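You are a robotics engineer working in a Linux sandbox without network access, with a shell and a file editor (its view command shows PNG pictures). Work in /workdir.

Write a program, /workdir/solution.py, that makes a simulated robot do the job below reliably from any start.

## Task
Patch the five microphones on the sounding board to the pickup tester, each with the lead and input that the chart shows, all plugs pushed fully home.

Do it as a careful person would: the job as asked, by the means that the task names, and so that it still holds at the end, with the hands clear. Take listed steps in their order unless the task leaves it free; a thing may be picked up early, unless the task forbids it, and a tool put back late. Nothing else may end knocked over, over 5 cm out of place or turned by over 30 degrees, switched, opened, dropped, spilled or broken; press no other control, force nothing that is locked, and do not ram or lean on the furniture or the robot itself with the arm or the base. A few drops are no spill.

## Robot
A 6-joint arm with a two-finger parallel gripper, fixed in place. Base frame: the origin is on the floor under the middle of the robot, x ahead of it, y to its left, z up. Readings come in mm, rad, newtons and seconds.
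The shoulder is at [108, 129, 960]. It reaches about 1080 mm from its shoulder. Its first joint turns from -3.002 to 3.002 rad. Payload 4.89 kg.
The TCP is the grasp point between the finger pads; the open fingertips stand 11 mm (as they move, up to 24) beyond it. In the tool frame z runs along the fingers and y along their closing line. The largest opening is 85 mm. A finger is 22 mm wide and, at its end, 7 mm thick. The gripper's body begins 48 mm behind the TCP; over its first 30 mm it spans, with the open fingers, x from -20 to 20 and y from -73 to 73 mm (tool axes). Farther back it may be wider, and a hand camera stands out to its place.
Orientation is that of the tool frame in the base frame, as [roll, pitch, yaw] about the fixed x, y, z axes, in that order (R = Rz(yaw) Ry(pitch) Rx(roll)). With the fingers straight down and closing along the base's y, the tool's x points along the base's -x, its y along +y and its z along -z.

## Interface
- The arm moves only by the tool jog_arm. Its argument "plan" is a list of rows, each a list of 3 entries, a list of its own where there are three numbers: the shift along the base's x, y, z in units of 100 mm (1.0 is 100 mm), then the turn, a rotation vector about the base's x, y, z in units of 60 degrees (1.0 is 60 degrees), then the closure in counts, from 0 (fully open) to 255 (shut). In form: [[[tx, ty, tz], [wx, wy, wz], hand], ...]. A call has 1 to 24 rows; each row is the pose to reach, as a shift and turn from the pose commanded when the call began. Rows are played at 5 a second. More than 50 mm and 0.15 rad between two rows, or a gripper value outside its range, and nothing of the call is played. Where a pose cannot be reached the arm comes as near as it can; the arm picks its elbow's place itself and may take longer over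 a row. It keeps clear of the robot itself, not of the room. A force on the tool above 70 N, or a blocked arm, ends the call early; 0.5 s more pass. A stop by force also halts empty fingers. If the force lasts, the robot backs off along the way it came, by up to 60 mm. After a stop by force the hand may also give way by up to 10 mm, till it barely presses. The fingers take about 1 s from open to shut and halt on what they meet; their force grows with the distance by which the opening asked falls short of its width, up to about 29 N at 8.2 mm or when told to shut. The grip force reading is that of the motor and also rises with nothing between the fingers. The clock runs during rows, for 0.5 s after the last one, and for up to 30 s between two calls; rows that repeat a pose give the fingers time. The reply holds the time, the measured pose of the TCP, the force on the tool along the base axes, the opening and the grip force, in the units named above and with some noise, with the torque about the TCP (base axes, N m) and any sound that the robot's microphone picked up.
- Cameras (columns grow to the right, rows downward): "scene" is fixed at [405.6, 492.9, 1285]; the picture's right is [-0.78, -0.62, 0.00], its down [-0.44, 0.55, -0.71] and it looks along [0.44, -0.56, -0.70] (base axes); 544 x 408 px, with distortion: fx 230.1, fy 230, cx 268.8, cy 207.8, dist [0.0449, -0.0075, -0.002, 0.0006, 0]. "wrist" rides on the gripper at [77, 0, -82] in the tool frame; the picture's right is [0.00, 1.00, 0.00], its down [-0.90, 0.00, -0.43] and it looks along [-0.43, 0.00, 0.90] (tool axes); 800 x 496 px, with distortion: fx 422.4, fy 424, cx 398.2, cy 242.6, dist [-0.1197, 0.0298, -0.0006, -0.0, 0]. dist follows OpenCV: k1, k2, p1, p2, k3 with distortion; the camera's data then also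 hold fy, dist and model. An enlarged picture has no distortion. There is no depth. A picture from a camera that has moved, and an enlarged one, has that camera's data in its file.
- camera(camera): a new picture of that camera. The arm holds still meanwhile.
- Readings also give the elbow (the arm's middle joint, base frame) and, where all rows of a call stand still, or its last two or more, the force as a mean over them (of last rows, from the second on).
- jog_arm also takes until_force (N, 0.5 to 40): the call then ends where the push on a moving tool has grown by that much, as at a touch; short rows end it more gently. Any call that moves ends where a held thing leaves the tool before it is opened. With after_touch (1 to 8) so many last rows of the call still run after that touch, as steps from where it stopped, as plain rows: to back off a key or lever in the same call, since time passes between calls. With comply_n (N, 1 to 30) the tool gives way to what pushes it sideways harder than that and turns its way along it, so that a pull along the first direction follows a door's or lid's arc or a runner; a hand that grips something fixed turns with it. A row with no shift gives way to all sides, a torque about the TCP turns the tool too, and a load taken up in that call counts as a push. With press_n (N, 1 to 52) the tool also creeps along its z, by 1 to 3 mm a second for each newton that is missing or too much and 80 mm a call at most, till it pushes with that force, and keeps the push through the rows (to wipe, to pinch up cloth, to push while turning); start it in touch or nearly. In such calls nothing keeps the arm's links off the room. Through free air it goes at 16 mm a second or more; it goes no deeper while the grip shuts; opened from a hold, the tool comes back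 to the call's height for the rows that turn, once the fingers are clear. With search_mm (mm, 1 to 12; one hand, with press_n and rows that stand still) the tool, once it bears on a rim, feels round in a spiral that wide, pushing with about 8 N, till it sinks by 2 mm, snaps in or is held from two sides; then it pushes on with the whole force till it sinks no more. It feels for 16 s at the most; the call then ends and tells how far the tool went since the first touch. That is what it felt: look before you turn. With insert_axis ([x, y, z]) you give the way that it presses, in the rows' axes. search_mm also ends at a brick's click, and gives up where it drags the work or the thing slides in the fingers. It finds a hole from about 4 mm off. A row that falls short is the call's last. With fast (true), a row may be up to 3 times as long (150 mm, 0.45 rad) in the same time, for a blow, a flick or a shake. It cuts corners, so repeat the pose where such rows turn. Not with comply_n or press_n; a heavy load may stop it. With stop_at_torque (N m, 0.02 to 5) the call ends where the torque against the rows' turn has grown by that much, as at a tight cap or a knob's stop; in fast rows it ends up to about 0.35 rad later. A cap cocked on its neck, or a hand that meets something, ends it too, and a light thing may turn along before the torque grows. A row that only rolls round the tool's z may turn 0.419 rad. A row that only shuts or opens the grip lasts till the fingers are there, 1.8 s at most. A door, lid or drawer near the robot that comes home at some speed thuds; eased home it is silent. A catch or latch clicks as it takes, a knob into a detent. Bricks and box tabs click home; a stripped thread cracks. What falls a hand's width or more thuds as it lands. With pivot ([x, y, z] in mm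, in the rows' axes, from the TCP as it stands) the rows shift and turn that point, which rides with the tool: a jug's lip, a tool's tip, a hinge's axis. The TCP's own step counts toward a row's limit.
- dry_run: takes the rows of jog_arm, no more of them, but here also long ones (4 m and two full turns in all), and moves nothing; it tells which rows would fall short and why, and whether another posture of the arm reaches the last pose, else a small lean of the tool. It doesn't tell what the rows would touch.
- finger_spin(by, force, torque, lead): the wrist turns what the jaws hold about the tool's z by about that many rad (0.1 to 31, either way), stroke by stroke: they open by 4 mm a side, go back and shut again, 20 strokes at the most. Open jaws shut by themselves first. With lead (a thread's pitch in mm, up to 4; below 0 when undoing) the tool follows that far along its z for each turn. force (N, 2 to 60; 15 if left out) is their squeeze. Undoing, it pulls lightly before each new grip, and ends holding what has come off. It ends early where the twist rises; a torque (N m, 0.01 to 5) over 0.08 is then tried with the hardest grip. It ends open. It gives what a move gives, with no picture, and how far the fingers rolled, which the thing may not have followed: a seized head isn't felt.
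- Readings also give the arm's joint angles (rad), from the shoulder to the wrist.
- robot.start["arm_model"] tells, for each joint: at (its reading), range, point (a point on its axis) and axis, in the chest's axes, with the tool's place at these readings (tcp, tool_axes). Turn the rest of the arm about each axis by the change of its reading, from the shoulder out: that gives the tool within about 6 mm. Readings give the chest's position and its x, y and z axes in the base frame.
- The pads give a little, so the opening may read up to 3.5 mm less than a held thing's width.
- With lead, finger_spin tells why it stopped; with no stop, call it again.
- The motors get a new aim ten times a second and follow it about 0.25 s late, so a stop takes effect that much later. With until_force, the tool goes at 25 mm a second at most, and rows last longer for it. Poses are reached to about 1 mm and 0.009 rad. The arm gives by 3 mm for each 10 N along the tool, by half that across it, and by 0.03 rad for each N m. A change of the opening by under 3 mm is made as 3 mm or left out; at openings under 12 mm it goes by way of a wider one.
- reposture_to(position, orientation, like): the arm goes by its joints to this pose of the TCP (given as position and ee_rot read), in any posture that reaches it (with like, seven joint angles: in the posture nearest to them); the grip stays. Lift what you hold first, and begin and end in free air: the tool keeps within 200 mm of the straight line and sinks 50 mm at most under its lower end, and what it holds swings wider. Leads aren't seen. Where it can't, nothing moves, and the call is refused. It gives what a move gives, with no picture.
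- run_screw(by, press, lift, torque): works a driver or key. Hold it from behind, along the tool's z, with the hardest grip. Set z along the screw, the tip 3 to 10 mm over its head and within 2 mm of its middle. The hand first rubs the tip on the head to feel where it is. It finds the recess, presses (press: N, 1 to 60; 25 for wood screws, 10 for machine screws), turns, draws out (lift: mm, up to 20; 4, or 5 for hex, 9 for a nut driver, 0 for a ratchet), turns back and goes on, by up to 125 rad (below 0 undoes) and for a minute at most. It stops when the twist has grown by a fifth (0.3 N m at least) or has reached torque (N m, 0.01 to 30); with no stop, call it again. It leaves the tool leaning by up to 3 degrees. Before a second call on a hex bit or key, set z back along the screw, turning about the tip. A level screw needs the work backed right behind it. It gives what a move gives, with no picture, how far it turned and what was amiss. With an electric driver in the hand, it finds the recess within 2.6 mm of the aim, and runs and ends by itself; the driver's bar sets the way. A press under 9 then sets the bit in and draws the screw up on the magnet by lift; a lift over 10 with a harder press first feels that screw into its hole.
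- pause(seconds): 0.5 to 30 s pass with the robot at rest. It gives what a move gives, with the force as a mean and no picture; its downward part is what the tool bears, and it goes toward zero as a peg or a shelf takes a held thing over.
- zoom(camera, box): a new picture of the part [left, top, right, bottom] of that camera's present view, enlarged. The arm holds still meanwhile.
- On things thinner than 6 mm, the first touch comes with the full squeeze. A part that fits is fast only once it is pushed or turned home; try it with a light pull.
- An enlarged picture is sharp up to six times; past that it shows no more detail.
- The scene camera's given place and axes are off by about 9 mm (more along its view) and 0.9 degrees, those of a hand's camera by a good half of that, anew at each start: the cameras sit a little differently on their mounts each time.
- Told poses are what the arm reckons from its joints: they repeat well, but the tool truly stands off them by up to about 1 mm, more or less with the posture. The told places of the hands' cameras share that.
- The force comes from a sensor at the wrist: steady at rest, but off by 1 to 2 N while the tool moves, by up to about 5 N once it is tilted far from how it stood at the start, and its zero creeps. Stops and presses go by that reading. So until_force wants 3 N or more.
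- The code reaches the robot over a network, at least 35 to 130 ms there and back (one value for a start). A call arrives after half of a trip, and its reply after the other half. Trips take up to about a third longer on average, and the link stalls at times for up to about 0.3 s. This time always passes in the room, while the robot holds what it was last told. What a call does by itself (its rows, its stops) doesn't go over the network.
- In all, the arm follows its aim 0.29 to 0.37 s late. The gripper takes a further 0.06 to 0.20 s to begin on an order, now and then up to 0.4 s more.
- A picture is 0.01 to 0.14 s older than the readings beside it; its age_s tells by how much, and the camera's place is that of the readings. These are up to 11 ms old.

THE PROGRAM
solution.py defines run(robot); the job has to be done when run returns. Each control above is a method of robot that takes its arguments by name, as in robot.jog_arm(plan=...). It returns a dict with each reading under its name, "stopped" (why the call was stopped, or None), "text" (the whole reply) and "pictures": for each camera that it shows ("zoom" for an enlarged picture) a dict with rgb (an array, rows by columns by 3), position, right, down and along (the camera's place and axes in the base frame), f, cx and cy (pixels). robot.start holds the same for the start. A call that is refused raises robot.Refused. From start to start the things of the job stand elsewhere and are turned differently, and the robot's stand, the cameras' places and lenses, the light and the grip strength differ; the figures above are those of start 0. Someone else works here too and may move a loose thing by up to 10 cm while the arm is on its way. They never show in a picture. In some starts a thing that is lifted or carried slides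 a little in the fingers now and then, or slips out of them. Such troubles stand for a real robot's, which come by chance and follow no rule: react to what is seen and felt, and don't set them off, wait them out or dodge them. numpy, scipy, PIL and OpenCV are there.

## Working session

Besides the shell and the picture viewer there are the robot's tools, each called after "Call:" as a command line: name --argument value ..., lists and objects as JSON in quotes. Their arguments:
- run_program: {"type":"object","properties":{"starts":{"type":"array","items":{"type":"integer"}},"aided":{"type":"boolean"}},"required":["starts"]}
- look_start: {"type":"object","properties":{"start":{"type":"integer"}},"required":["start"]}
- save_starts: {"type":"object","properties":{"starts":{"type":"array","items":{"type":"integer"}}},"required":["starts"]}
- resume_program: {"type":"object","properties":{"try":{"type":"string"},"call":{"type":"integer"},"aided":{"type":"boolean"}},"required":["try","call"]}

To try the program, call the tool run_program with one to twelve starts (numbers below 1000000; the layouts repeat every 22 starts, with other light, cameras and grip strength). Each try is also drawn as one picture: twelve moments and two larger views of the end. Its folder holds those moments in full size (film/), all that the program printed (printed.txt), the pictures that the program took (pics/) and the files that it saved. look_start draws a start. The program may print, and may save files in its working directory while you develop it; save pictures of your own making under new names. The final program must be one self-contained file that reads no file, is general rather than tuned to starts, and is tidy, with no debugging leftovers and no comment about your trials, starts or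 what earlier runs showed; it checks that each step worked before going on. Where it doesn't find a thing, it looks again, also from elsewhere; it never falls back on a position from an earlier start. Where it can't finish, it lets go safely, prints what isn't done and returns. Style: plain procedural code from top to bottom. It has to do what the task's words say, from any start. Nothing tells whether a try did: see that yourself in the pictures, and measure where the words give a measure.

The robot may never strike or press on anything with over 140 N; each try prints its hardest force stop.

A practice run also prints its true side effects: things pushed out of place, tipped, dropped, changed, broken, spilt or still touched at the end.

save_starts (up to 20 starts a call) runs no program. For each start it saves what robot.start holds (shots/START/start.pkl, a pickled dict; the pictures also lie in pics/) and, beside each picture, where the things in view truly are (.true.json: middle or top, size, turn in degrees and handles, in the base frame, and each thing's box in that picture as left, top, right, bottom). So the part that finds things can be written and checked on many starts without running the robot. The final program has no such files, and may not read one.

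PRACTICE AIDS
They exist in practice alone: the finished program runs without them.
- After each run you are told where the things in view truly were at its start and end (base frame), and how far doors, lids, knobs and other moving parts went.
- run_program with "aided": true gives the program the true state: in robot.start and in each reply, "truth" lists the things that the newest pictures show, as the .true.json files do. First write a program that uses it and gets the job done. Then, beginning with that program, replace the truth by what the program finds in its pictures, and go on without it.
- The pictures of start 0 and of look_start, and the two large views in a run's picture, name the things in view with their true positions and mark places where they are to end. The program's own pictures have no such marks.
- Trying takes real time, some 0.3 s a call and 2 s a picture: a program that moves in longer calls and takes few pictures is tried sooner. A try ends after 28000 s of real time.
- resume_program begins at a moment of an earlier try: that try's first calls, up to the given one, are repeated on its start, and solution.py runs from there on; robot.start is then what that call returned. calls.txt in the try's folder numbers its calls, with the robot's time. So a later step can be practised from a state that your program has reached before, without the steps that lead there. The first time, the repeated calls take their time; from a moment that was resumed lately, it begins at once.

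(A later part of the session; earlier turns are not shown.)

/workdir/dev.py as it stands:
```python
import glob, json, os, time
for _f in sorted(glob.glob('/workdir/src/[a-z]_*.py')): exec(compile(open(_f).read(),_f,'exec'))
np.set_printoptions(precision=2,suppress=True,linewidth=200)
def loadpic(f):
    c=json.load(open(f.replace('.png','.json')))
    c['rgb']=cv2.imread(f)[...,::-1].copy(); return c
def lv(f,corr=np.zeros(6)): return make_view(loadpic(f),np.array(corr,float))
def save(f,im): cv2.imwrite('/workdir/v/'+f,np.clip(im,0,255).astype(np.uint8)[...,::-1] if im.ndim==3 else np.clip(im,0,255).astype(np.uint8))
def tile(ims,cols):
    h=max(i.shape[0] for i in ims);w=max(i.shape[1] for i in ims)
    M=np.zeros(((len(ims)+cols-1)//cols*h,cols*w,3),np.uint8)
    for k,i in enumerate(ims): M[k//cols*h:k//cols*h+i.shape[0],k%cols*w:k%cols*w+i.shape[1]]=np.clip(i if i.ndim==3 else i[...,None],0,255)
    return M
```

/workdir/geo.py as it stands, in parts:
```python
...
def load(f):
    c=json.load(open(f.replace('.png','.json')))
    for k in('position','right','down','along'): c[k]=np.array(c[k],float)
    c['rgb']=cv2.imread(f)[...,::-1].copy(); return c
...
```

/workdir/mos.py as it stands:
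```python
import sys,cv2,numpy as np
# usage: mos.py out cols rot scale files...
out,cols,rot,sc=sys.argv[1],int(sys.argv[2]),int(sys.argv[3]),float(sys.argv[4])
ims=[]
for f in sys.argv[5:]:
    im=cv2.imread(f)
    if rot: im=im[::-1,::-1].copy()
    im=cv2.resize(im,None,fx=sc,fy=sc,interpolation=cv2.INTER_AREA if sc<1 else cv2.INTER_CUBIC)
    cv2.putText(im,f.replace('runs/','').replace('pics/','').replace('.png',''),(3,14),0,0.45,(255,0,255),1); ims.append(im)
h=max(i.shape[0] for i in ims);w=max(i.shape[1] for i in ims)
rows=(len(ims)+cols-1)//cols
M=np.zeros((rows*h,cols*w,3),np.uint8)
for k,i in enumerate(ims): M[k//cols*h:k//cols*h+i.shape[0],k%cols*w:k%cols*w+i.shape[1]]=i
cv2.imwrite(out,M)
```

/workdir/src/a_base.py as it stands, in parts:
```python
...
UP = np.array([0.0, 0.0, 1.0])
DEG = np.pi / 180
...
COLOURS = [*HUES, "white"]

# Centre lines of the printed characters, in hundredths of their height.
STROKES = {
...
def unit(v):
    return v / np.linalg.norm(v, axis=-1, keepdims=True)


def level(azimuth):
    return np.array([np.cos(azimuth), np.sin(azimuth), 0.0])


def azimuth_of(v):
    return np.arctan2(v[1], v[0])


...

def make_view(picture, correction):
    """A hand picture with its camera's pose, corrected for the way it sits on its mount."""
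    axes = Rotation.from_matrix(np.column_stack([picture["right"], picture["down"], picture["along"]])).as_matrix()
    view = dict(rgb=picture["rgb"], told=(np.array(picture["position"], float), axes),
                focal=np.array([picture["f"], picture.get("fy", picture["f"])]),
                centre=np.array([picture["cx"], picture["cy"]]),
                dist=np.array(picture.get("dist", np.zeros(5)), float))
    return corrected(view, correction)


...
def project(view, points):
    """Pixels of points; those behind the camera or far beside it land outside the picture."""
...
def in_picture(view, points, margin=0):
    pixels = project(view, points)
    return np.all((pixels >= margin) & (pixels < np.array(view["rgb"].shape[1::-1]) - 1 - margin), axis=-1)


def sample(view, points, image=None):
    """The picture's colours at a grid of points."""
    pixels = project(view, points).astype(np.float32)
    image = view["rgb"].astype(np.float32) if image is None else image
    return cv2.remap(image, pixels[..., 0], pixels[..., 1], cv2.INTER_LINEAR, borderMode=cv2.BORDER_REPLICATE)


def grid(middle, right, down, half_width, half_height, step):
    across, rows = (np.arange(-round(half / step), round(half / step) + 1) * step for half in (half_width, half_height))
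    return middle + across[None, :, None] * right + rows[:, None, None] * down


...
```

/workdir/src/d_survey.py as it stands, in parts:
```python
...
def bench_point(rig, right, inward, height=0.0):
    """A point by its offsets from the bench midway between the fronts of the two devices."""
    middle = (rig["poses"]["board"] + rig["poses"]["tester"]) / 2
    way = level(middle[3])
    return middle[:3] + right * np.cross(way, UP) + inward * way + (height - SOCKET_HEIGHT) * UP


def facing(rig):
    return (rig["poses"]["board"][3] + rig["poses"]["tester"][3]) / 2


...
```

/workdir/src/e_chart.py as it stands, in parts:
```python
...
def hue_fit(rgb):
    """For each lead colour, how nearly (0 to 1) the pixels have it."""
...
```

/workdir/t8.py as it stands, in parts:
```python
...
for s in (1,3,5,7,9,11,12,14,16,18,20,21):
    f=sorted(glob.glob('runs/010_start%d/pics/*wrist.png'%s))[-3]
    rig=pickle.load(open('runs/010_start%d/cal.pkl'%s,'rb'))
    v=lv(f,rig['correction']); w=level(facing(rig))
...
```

View /workdir/v/a.png

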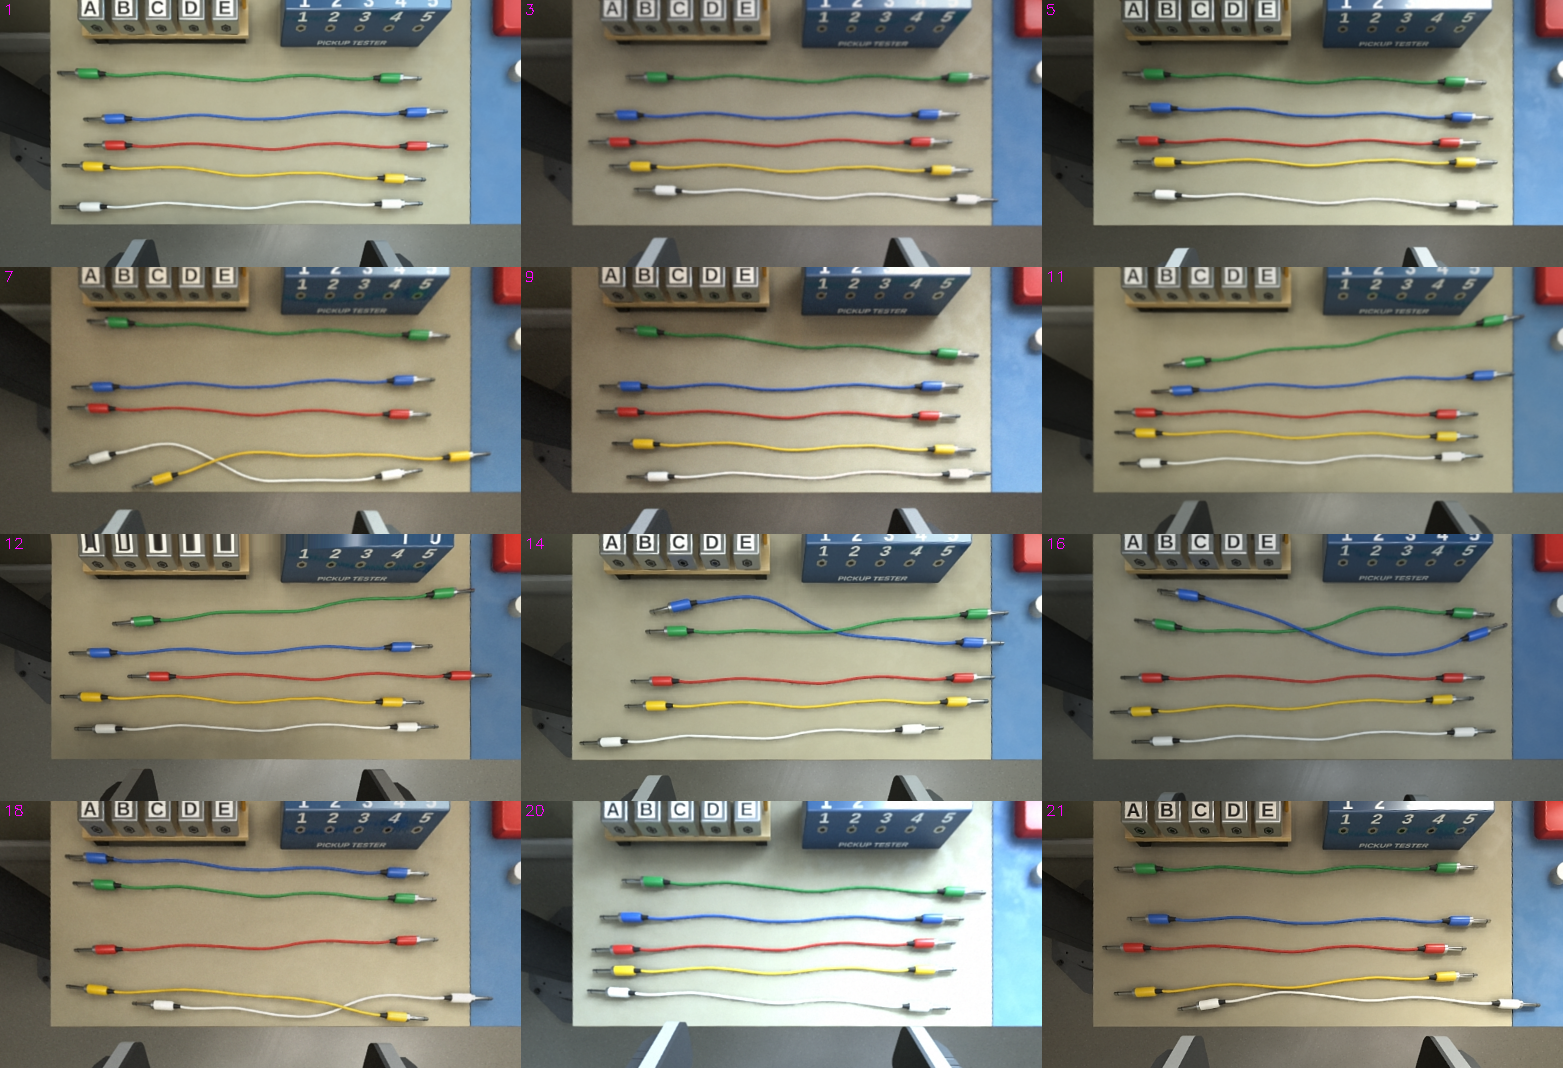

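```bash
cd /workdir && python3 -c "
import json
d=json.load(open('shots/16/pics/000_scene.true.json'))
print(d.keys())
for x in d['things']:
    if 'blue' in x['name'] or 'green jack' in x['name']: print(x)
print([x['name'] for x in d['things']])
"; cat runs/009_start8/pics/*zoom.json | head -c 900; echo; ls runs/009_start8/pics; python3 -c "
import pickle
d=pickle.load(open('/workdir/shots/0/start.pkl','rb')); print(d.keys()); print(d['arm_model'])"
```

```text
dict_keys(['time_s', 'things'])
{'name': 'green jack plug', 'centre': [410.0, 267.0, 747.0], 'size': [14.0, 14.0, 73.0], 'yaw': 126.0, 'tilt': 90, 'foot_top_z': [738.0, 756.0], 'box': [270, 209, 284, 219]}
{'name': 'green jack plug', 'centre': [730.0, 609.0, 747.0], 'size': [14.0, 14.0, 73.0], 'yaw': -49.0, 'tilt': 90, 'foot_top_z': [738.0, 756.0]}
{'name': 'blue patch lead', 'centre': [605.0, 442.0, 745.0], 'corners': [[748.0, 573.0, 747.0], [748.0, 573.0, 747.0], [430.0, 343.0, 747.0], [430.0, 343.0, 747.0]], 'top_z': 748.0, 'box': [278, 173, 329, 203]}
{'name': 'blue jack plug', 'centre': [403.0, 323.0, 747.0], 'size': [14.0, 14.0, 73.0], 'yaw': -53.0, 'tilt': 90, 'foot_top_z': [738.0, 756.0], 'box': [266, 202, 278, 211]}
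{'name': 'blue jack plug', 'centre': [764.0, 604.0, 747.0], 'size': [14.0, 14.0, 73.0], 'yaw': 153.0, 'tilt': 90, 'foot_top_z': [738.0, 756.0]}
['red patch lead', 'red jack plug', 'red jack plug', 'white patch lead', 'white jack plug', 'green patch lead', 'green jack plug', 'green jack plug', 'yellow patch lead', 'yellow jack plug', 'yellow jack plug', 'blue patch lead', 'blue jack plug', 'blue jack plug', 'patch chart']
{"position": [400.3, 184.3, 891.9], "right": [-0.6949, 0.7191, 0.0006], "down": [0.649, 0.6266, 0.4314], "along": [0.3099, 0.3002, -0.9021], "f": 677.9, "cx": 396.8, "cy": 151.3, "age_s": 0.023}{"position": [479.6, 385.8, 886.0], "right": [0.7104, 0.7038, 0.0053], "down": [0.6336, -0.6429, 0.4303], "along": [0.3063, -0.3024, -0.9027], "f": 677.9, "cx": 396.8, "cy": 151.3, "age_s": 0.04}
000_scene.json
000_scene.png
000_wrist.json
000_wrist.png
003_wrist.json
003_wrist.png
006_wrist.json
006_wrist.png
011_wrist.json
011_wrist.png
013_wrist.json
013_wrist.png
015_wrist.json
015_wrist.png
016_zoom.json
016_zoom.png
020_wrist.json
020_wrist.png
021_zoom.json
021_zoom.png
022_scene.json
022_scene.png
043_wrist.json
043_wrist.png
048_wrist.json
048_wrist.png
050_wrist.json
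050_wrist.png
dict_keys(['stopped', 'text', 'time', 'position', 'ee_rot', 'ft_force', 'torque', 'width', 'gripper_force', 'joint angles', 'elbow', 'chest position', 'chest axes', 'pictures', 'arm_model'])
{'at': [-0.35517, 0.06737, 0.0, 1.74498, 1.81252, 1.57027, -0.35517], 'range': [[-2.96706, 2.96706], [-1.65806, 1.95477], [0.0, 0.0], [0.03491, 2.86234], [-1.15192, 4.76475], [-2.96706, 2.96706], [-3.05433, 3.05433]], 'point': [[60.0, 0.0, 0.0], [108.0, 129.4, 0.0], [108.0, 129.4, 0.0], [89.3, -3.4, 424.0], [446.2, -135.8, 330.2], [490.3, -16.7, 330.2], [584.1, -51.4, 230.2]], 'axis': [[0.0, 0.0, 1.0], [0.3477, 0.9376, 0.0], [0.0, 0.0, 0.0], [0.3477, 0.9376, 0.0], [-0.3477, -0.9376, 0.0], [-0.9376, 0.3477, -0.0002], [0.0003, 0.0004, -1.0]], 'slides': [False, False, False, False, False, False, False], 'tcp': [584.1, -51.4, 88.2], 'tool_axes': [[-1.0, 0.0001, -0.0003], [0.0001, 1.0, 0.0004], [0.0003, 0.0004, -1.0]]}
```

```bash
cd /workdir && python3 mos.py v/a.png 3 0 0.66 runs/009_start8/pics/*wrist.png runs/009_start8/pics/*zoom.png
```

```text
(no output)
```

View /workdir/v/a.png

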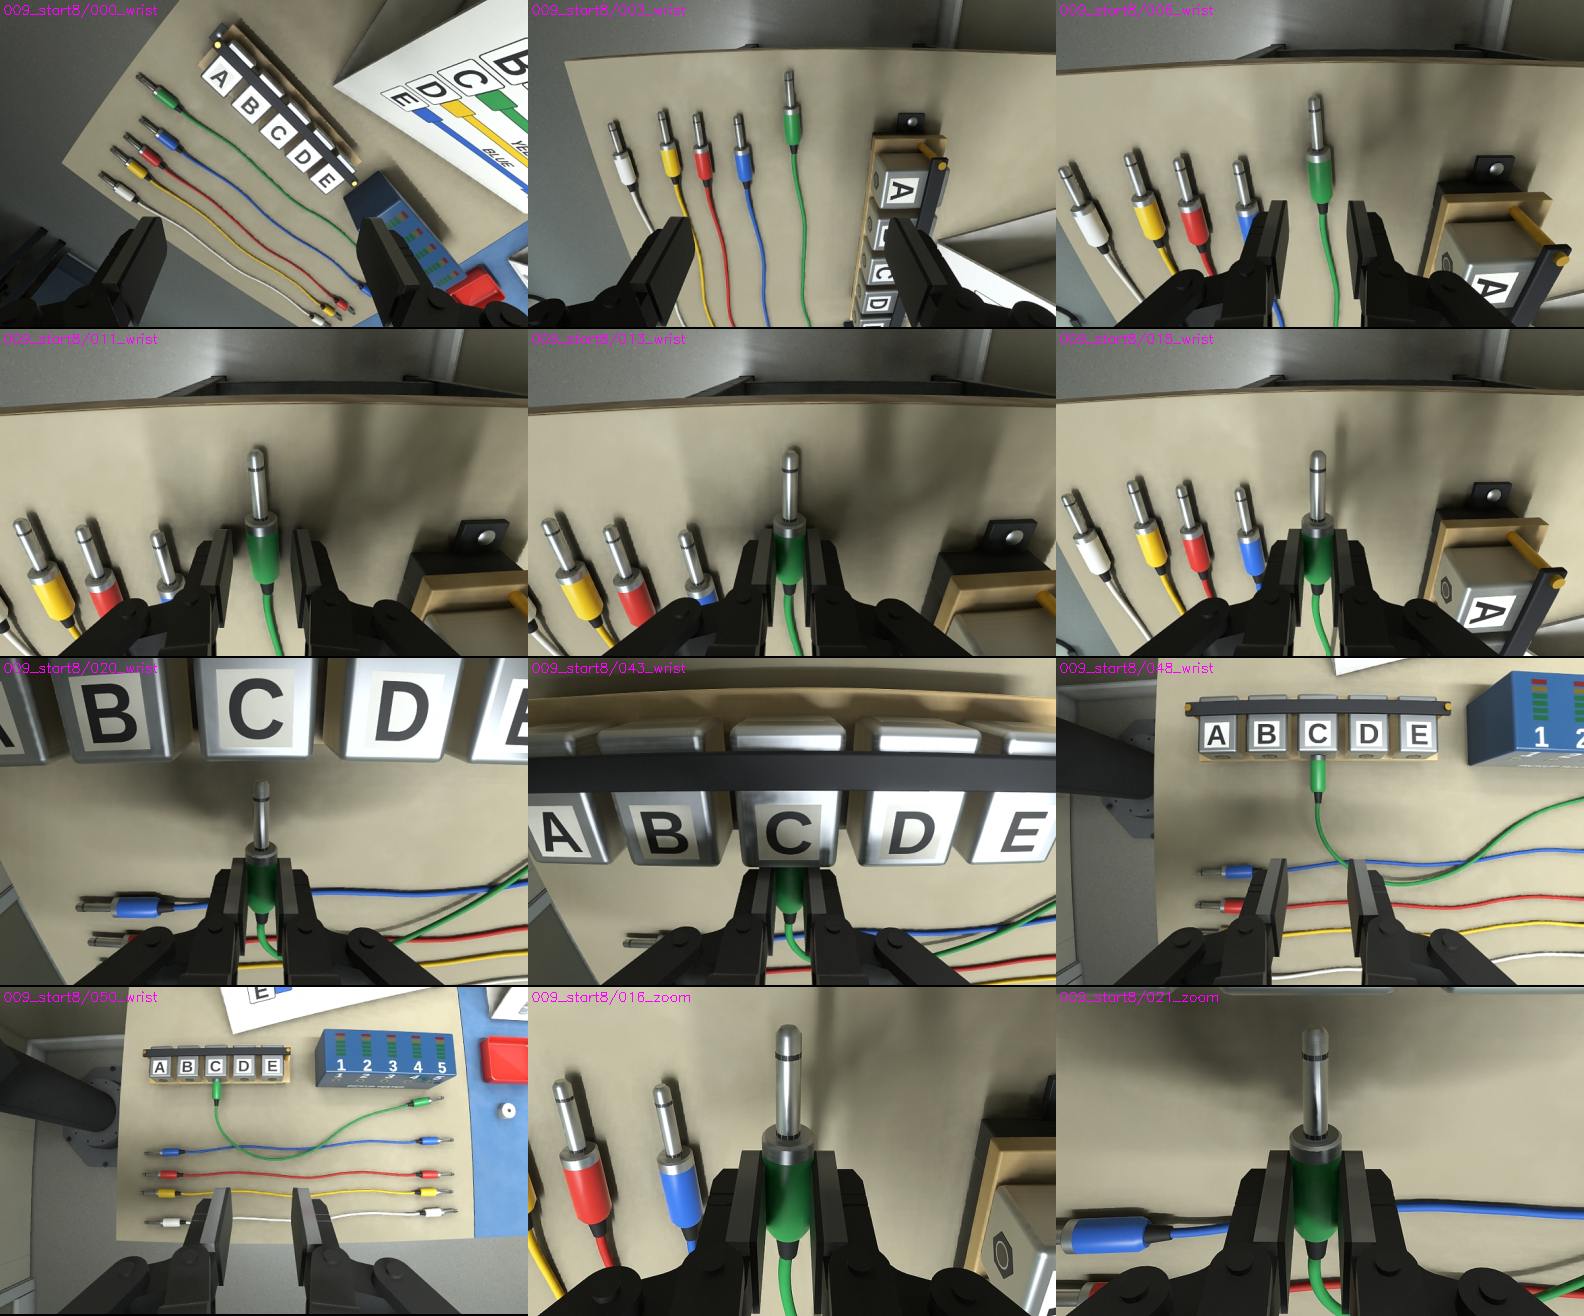

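```bash
cd /workdir && python3 mos.py v/a.png 4 0 0.5 $(for s in 3 5 7 9 12 18 20 21; do ls runs/010_start$s/pics/*wrist.png | tail -2; done)
```

```text
(no output)
```

View /workdir/v/a.png

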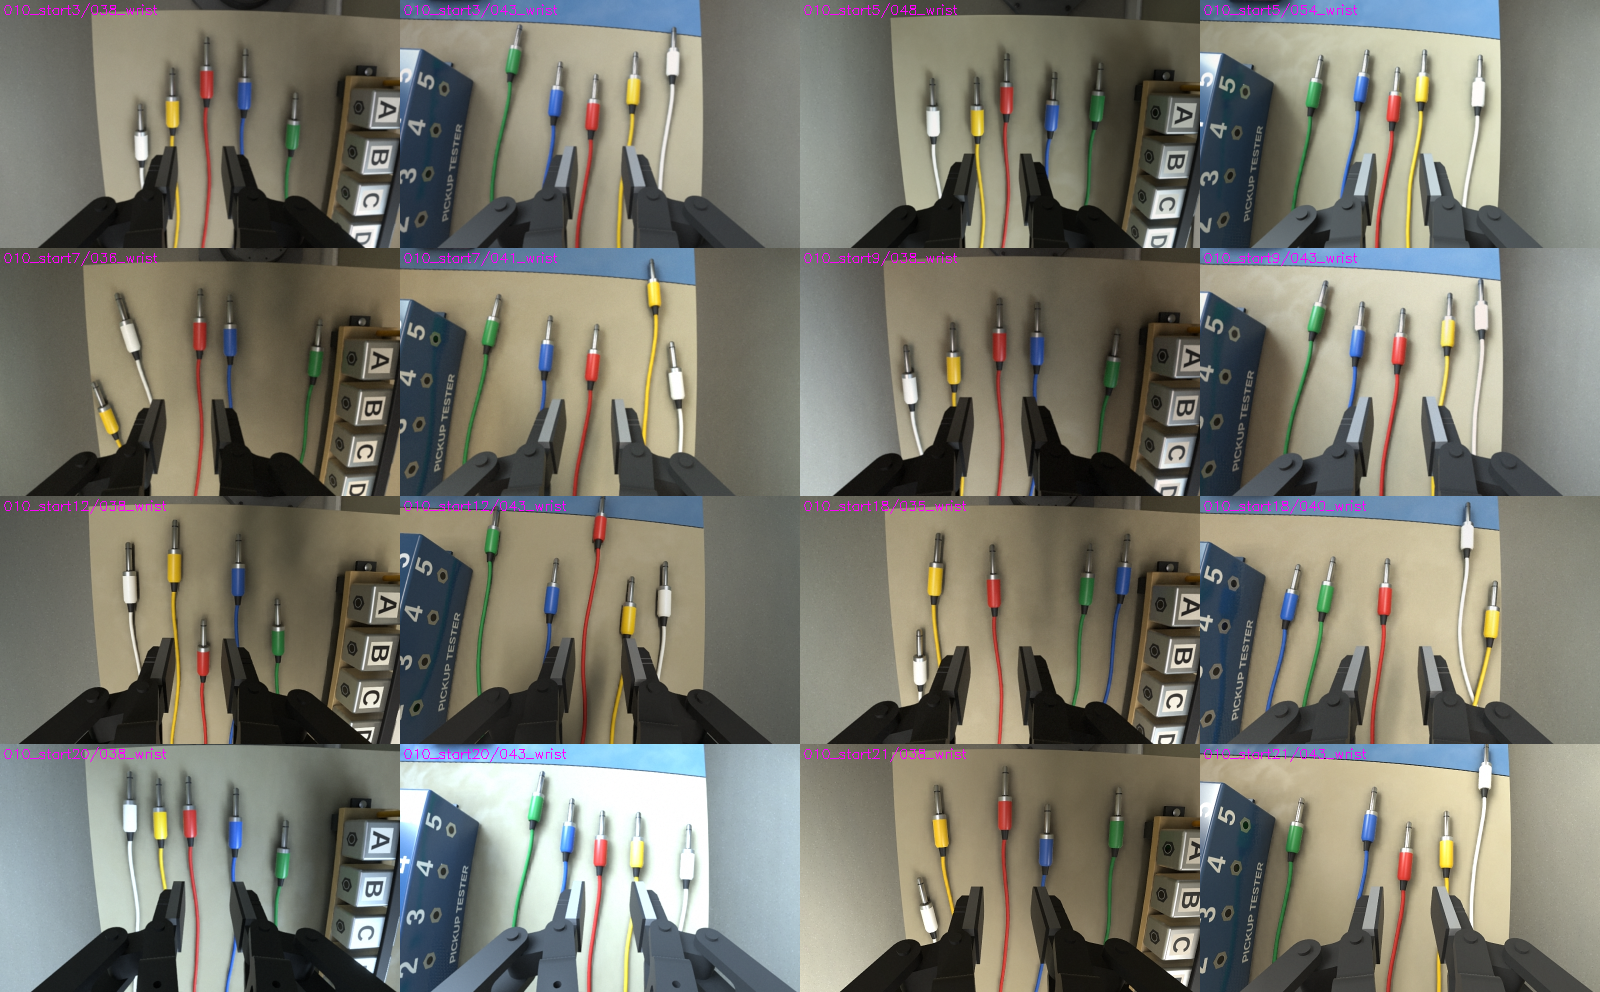

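```bash
cd /workdir && cat >> src/a_base.py <<'EOF'
def polish(score, start, steps, rounds):
    """Climb from the start on a shrinking lattice; the score takes many candidates at once."""
    lattice = np.array(list(itertools.product((0, -1, 1), repeat=len(start)))) * steps
    for _ in range(4 * rounds):
        values = score(start + lattice)
        best = values.argmax()
        start = start + lattice[best]
        if best == 0:
            lattice, rounds = lattice / 2, rounds - 1
            if rounds == 0:
                break
    return start, values[best]


EOF
python3 - <<'EOF'
s=open('/workdir/src/a_base.py').read()
s=s.replace('''# Centre lines of the printed''','''# A plug's radius along its length from the tip; where its barrel has its middle, and how deep it goes in.
PLUG_SHAPE = np.array([(0, 1.5), (3, 3.175), (29.9, 3.175), (30, 7), (60, 7), (63, 4), (73, 2.8), (73.1, 2.2)])
BARREL = 47.0
PLUG_DEPTH = 30.0
PLUG_RADIUS = 7.0

# Centre lines of the printed''')
open('/workdir/src/a_base.py','w').write(s)
EOF
cat > src/f_plugs.py <<'EOF'
# ------------------------------------------------------------------ the plugs

def plug_surface(view, middle, along, lengths, offsets):
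    """Points on the side of plugs that faces the camera, by distance from the tip and offset from the axis."""
    side = unit(np.cross(along, view["place"] - middle))
    lengths, offsets = (v[..., None] for v in np.meshgrid(lengths, offsets, indexing="ij"))
    lift = np.sqrt(np.maximum(np.interp(lengths, *PLUG_SHAPE.T) ** 2 - offsets ** 2, 0))
    middle, along, side, top = (v[..., None, None, :] for v in (middle, along, side, np.cross(side, along)))
    return middle + (BARREL - lengths) * along + offsets * side + lift * top


def plug_likeness(view, middles, alongs):
    """How much each pose looks like a plug of each colour: shaft, even barrel, black sleeve and cord."""
    def patch(lengths, offsets):
        points = plug_surface(view, middles, alongs, lengths, offsets)
        return sample(view, points.reshape(len(middles), -1, 3)).reshape(points.shape)

    def shade(colours):
        return np.log(colours + 15)

    def unlike(a, b):
        return np.linalg.norm(shade(a) - shade(b), axis=-1)

    def evidence(value, enough):
        return np.clip(value / enough, -1, 1) + 0.15 * np.clip(value / enough, 0, 4)

    band = patch([37, 42, 47, 52, 58], [-10, -8, -6, -4, 0, 4, 6, 8, 10])
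    barrel = np.median(band[:, :, 3:6], axis=(1, 2))
    sleeve = patch([65, 68, 71], [-7, -1.5, 1.5, 7]).mean(axis=1).max(axis=2)
    shaft = patch([10, 15, 20, 25], [-6, -2, 0, 2, 6]).mean(axis=1)
    cord = patch([76, 78, 80], [-1.5, 0, 1.5]).mean(axis=1)
    collar = patch([31.5, 32.5], [-4, 0, 4]).mean(axis=(1, 2))

    rims = [np.median(unlike(band[:, :, a], band[:, :, b]) + 0.5 * unlike(band[:, :, a], band[:, :, c]), axis=1)
            for a, b, c in ((2, 1, 0), (6, 7, 8))]
    black = shade(sleeve[:, 1:3].mean(axis=1))
    dark = np.minimum(shade(barrel.max(axis=1)), shade(sleeve[:, [0, 3]].mean(axis=1))) - black
    uneven = unlike(band[:, :, 3:6], np.median(band[:, :, 3:6], axis=1, keepdims=True)).mean(axis=(1, 2))
    metal = np.minimum(unlike(shaft[:, 1:4], shaft[:, :1]).mean(axis=1), unlike(shaft[:, 1:4], shaft[:, 4:]).mean(axis=1))
    shape = (evidence(np.minimum(*rims), 0.5) + evidence(dark, 0.6) + evidence(metal, 0.3)
             + evidence(shade(cord.max(axis=(1, 2))) - black, 0.6) + evidence(unlike(collar, barrel), 0.4) / 2 - 3 * uneven)

    fit = hue_fit(band[:, :, 3:6]).mean(axis=(1, 2)) * (0.7 + 0.3 * hue_fit(cord).max(axis=1))
    fit[:, :-1] *= 1 - 0.6 * hue_fit(shaft[:, 1:4]).min(axis=1)[:, :-1]
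    brightest = np.maximum(np.median(band[:, :, [0, 8]], axis=1).max(axis=1), shaft[:, 1:4].mean(axis=1))
    fit[:, -1] *= np.clip(barrel.min(axis=1) / (brightest.min(axis=1) + 1) * 4 - 2.4, 0, 1)
    return np.maximum(shape, 0)[:, None] * fit / 4


def lying_likeness(view, poses, height):
    """The same for level plugs at that height, given as rows of x, y and azimuth."""
    alongs = np.column_stack([np.cos(poses[:, 2]), np.sin(poses[:, 2]), np.zeros(len(poses))])
    return plug_likeness(view, np.column_stack([poses[:, :2], np.full(len(poses), height)]), alongs)


def find_plugs(view, points, wanted):
    """The plugs that lie within the wanted part of a level 1 mm grid, best first."""
    height = points[0, 0, 2]
    value = ndimage.gaussian_filter(sample(view, points).max(axis=2), 1.5) + 15
    dark = np.log(ndimage.grey_closing(value, 13) / value)
    sleeves = points[(dark == ndimage.maximum_filter(dark, 5)) & (dark > 0.25) & wanted & in_picture(view, points, 3)]
    azimuths = np.arange(0, 360, 7.5) * DEG
    found = []
    for sleeve in sleeves:
        poses = np.column_stack([sleeve[0] + 20 * np.cos(azimuths), sleeve[1] + 20 * np.sin(azimuths), azimuths])
        scores = lying_likeness(view, poses, height)
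        best, colour = np.unravel_index(scores.argmax(), scores.shape)
        if scores.max() > 0.25:
            pose, score = polish(lambda x: lying_likeness(view, x, height)[:, colour], poses[best], [1.5, 1.5, 0.06], 3)
            found.append(dict(colour=COLOURS[colour], middle=np.append(pose[:2], height), along=level(pose[2]), score=score))
    found.sort(key=lambda plug: -plug["score"])
    return [plug for i, plug in enumerate(found)
            if all(np.linalg.norm(plug["middle"] - other["middle"]) > 12 for other in found[:i])]


EOF
python3 - <<'EOF'
s=open('/workdir/src/a_base.py').read()
s=s.replace('''view = dict(rgb=picture["rgb"], told''','''view = dict(rgb=np.float32(picture["rgb"]), told''')
s=s.replace('''def sample(view, points, image=None):''','''def sample(view, points):''')
s=s.replace('''    image = view["rgb"].astype(np.float32) if image is None else image
    return cv2.remap(image,''','''    return cv2.remap(view["rgb"],''')
open('/workdir/src/a_base.py','w').write(s)
EOF
cat > t3.py <<'EOF'
from dev import *
import pickle
T=[];F=[];ims=[]
t0=time.time();n=0
for s in (1,3,5,7,9,11,12,14,16,18,20,21):
  rig=pickle.load(open('runs/010_start%d/cal.pkl'%s,'rb')); w=level(facing(rig)); r=np.cross(w,UP)
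  tr={}
  for cam in ('wrist','scene'):
    for x in json.load(open(f'shots/{s}/pics/000_{cam}.true.json'))['things']:
        if 'plug' in x['name']: tr[tuple(x['centre'])]=x['name']
  for k,f in enumerate(sorted(glob.glob('runs/010_start%d/pics/*wrist.png'%s))[-3:]):
    v=lv(f,rig['correction']); n+=1
    pts=grid(bench_point(rig,0,-130,7),r,-w,400,170,1.0)
    rel=pts-bench_point(rig,0,0)
    P=find_plugs(v,pts,(rel@w<0)|(rel@r>250))
    used=set()
    for c,name in tr.items():
        c=np.array(c)
        m=[(i,p) for i,p in enumerate(P) if np.linalg.norm(p['middle']+10.5*p['along']-c)<8 and p['colour']==name.split()[0]]
        sc=m[0][1]['score'] if m else 0
        if m: used.add(m[0][0])
        if k==0 or (k==1)==((c-bench_point(rig,0,0))@r<0): T.append((sc,s,name,c,v,np.linalg.norm(m[0][1]['middle']+10.5*m[0][1]['along']-c) if m else 0))
    for i,p in enumerate(P):
        if i not in used: F.append((p['score'],s,p['colour'],p['middle'],v,p['along']))
print((time.time()-t0)/n,len(T),len(F))
T.sort(key=lambda a:a[0]);F.sort(key=lambda a:-a[0])
print(np.array([t[0] for t in T])[::6]); print(np.array([t[0] for t in F])[:40]); print(np.percentile([t[5] for t in T],[50,90,99]))
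for k,t in enumerate(T[:24]+F[:24]):
    a=t[5] if k>=24 else level(45*DEG)
    im=sample(t[4],grid(t[3],a,np.cross(a,UP),50,25,0.5)).astype(np.uint8); cv2.putText(im,'%.2f %d %s'%(t[0],t[1],t[2][:3]),(2,12),0,0.45,(255,0,255),1); ims.append(im)
save('a.png',tile(ims,8))
EOF
python3 t3.py
```

```text
0.8915323350164626 222 1230
[0.   0.   1.04 1.19 1.24 1.25 1.26 1.29 1.3  1.31 1.32 1.33 1.33 1.33 1.34 1.34 1.34 1.34 1.35 1.36 1.36 1.36 1.37 1.37 1.38 1.38 1.39 1.39 1.4  1.41 1.42 1.42 1.43 1.44 1.45 1.46 1.48]
[1.46 1.42 1.41 1.41 1.38 1.38 1.37 1.36 1.3  1.28 1.25 1.25 1.21 1.21 1.21 1.2  1.2  1.19 1.19 1.18 1.18 1.17 1.16 1.15 1.15 1.14 1.14 1.14 1.13 1.13 1.13 1.13 1.13 1.12 1.12 1.12 1.12 1.11 1.1
 1.1 ]
[1.37 2.72 4.35]
```

View /workdir/v/a.png

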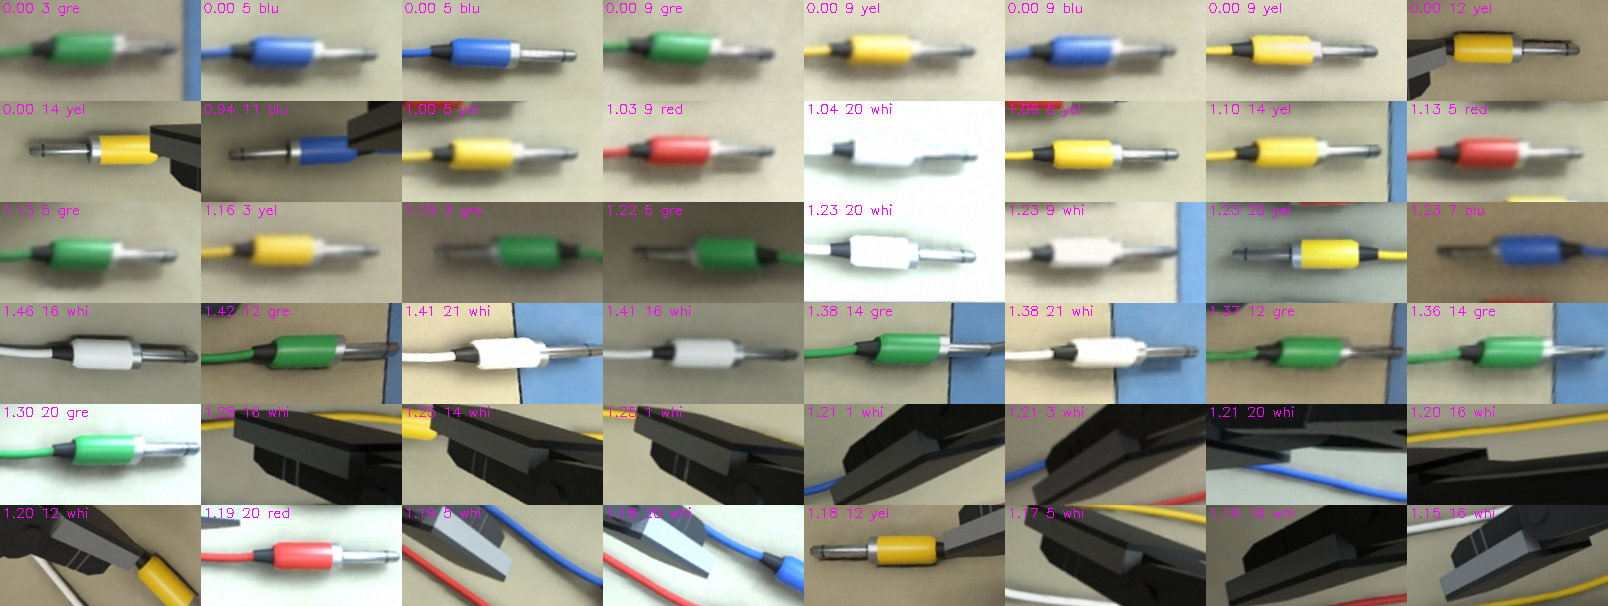

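```bash
cd /workdir && cat > t9.py <<'EOF'
from dev import *
import pickle
for s,k,col in ((5,2,'blue'),(9,2,'yellow'),(9,0,'green'),(3,0,'green')):
  rig=pickle.load(open('runs/010_start%d/cal.pkl'%s,'rb')); w=level(facing(rig)); r=np.cross(w,UP)
  tr={}
  for cam in ('wrist','scene'):
    for x in json.load(open(f'shots/{s}/pics/000_{cam}.true.json'))['things']:
        if 'plug' in x['name'] and col in x['name'] and (np.array(x['centre'])-bench_point(rig,0,0))@r>0: c=np.array(x['centre'])
  v=lv(sorted(glob.glob('runs/010_start%d/pics/*wrist.png'%s))[-3:][k],rig['correction'])
  pts=grid(c,r,-w,60,40,1.0)
  print(s,[(p['colour'],(p['middle']-c).round(1),round(azimuth_of(p['along'])/DEG),p['score'].round(2)) for p in find_plugs(v,pts,True)])
  print(polish(lambda x: lying_likeness(v,x,747)[:,COLOURS.index(col)],np.r_[(c-10.5*r)[:2],45*DEG],[1.5,1.5,0.06],3),c)
EOF
python3 t9.py
```

```text
5 [('red', array([  6.8, -48.1,   0. ]), 43, np.float32(1.34)), ('white', array([-35.4, -10.4,   0. ]), 139, np.float32(1.02)), ('white', array([-18.6, -46.3,   0. ]), 3, np.float32(0.94)), ('white', array([ -0.6, -32.9,   0. ]), -103, np.float32(0.88)), ('white', array([ 10.9, -14.6,   0. ]), -107, np.float32(0.78)), ('white', array([37.5, 16.8,  0. ]), 24, np.float32(0.75)), ('white', array([-26.6,   9.4,   0. ]), -82, np.float32(0.75))]
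(array([797.31, 594.22,   0.77]), np.float32(1.3122866)) [804. 602. 747.]
9 [('white', array([ 31.8, -19.6,   0. ]), 45, np.float32(1.33)), ('white', array([ -1.2, -28.2,   0. ]), -16, np.float32(0.91)), ('white', array([31.8,  7.2,  0. ]), 7, np.float32(0.79)), ('white', array([40.9, 17.2,  0. ]), -15, np.float32(0.64)), ('white', array([-49.5, -12.6,   0. ]), -93, np.float32(0.57)), ('white', array([-14.6, -45.9,   0. ]), 106, np.float32(0.56)), ('white', array([16.8, -8.6,  0. ]), 24, np.float32(0.55)), ('white', array([-37.5,  -6.8,   0. ]), -32, np.float32(0.52))]
(array([831.96, 564.44,   0.83]), np.float32(0.770206)) [842. 573. 747.]
9 [('white', array([-35. ,  -7.4,   0. ]), 131, np.float32(0.89)), ('white', array([7.5, 6.6, 0. ]), -137, np.float32(0.74)), ('white', array([-45.7, -25.7,   0. ]), 109, np.float32(0.62)), ('white', array([36.1,  9.3,  0. ]), 8, np.float32(0.59)), ('white', array([ 26.8, -16. ,   0. ]), -49, np.float32(0.5))]
(array([734.71, 666.57,   0.71]), np.float32(1.1211534)) [744. 677. 747.]
3 [('white', array([-34.5,  -7.6,   0. ]), 139, np.float32(0.88)), ('white', array([33.7,  1.2,  0. ]), -10, np.float32(0.66)), ('white', array([12.9, 32.6,  0. ]), 118, np.float32(0.64)), ('white', array([-43.9, -27.3,   0. ]), 113, np.float32(0.6)), ('white', array([7.1, 8.7, 0. ]), -141, np.float32(0.5))]
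(array([736.96, 619.81,   0.79]), np.float32(1.1882359)) [744. 628. 747.]
```

```bash
cd /workdir && python3 - <<'EOF'
s=open('/workdir/src/f_plugs.py').read()
s=s.replace('''        return np.clip(value / enough, -1, 1) + 0.15 * np.clip(value / enough, 0, 4)
''','''        return np.maximum(value, 0) / (np.maximum(value, 0) + enough)
''')
a=s.index('    shape = (evidence');b=s.index('    fit = hue_fit(band')
s=s[:a]+'''    shape = (evidence(np.minimum(*rims) - 0.05, 0.25) * evidence(dark, 0.4) * np.sqrt(evidence(metal - 0.04, 0.15))
             * evidence(shade(cord.max(axis=(1, 2))) - black, 0.3) * np.sqrt(evidence(unlike(collar, barrel), 0.15))
             * np.exp(-2.5 * uneven))

'''+s[b:]
s=s.replace('return np.maximum(shape, 0)[:, None] * fit / 4','return np.sqrt(shape)[:, None] * fit')
s=s.replace('''    azimuths = np.arange(0, 360, 7.5) * DEG
''','''    azimuths, reach = np.array(list(itertools.product(np.arange(0, 360, 7.5) * DEG, (18.5, 22)))).T
''').replace('+ 20 * np.cos','+ reach * np.cos').replace('+ 20 * np.sin','+ reach * np.sin').replace('scores.max() > 0.25','scores.max() > 0.15')
open('/workdir/src/f_plugs.py','w').write(s)
s=open('/workdir/t3.py').read()
s=s.replace("P=find_plugs(v,pts,(rel@w<0)|(rel@r>250))","P=find_plugs(v,pts,((rel@w<0)|(rel@r>250))&(project(v,pts)[...,1]<290))")
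s=s.replace("        if k==0 or","        if project(v,c-30*np.sign((c-bench_point(rig,0,0))@r)*r)[1]>285: continue\n        if k==0 or")
s=s.replace("if i not in used:","if i not in used and not (len(tr)<10 and p['score']>0.5):")
open('/workdir/t3.py','w').write(s)
EOF
python3 t3.py
```

```text
0.2753151324060228 198 95
[0.   0.34 0.39 0.41 0.43 0.44 0.45 0.46 0.47 0.48 0.48 0.49 0.49 0.5  0.5  0.5  0.51 0.51 0.51 0.52 0.52 0.53 0.53 0.53 0.54 0.55 0.55 0.55 0.56 0.57 0.58 0.6  0.61]
[0.48 0.46 0.45 0.42 0.42 0.41 0.39 0.38 0.37 0.36 0.35 0.32 0.32 0.32 0.32 0.31 0.31 0.3  0.3  0.3  0.29 0.29 0.29 0.29 0.29 0.29 0.28 0.27 0.27 0.27 0.27 0.26 0.26 0.26 0.26 0.25 0.25 0.25 0.25
 0.25]
[1.4  2.68 3.98]
```

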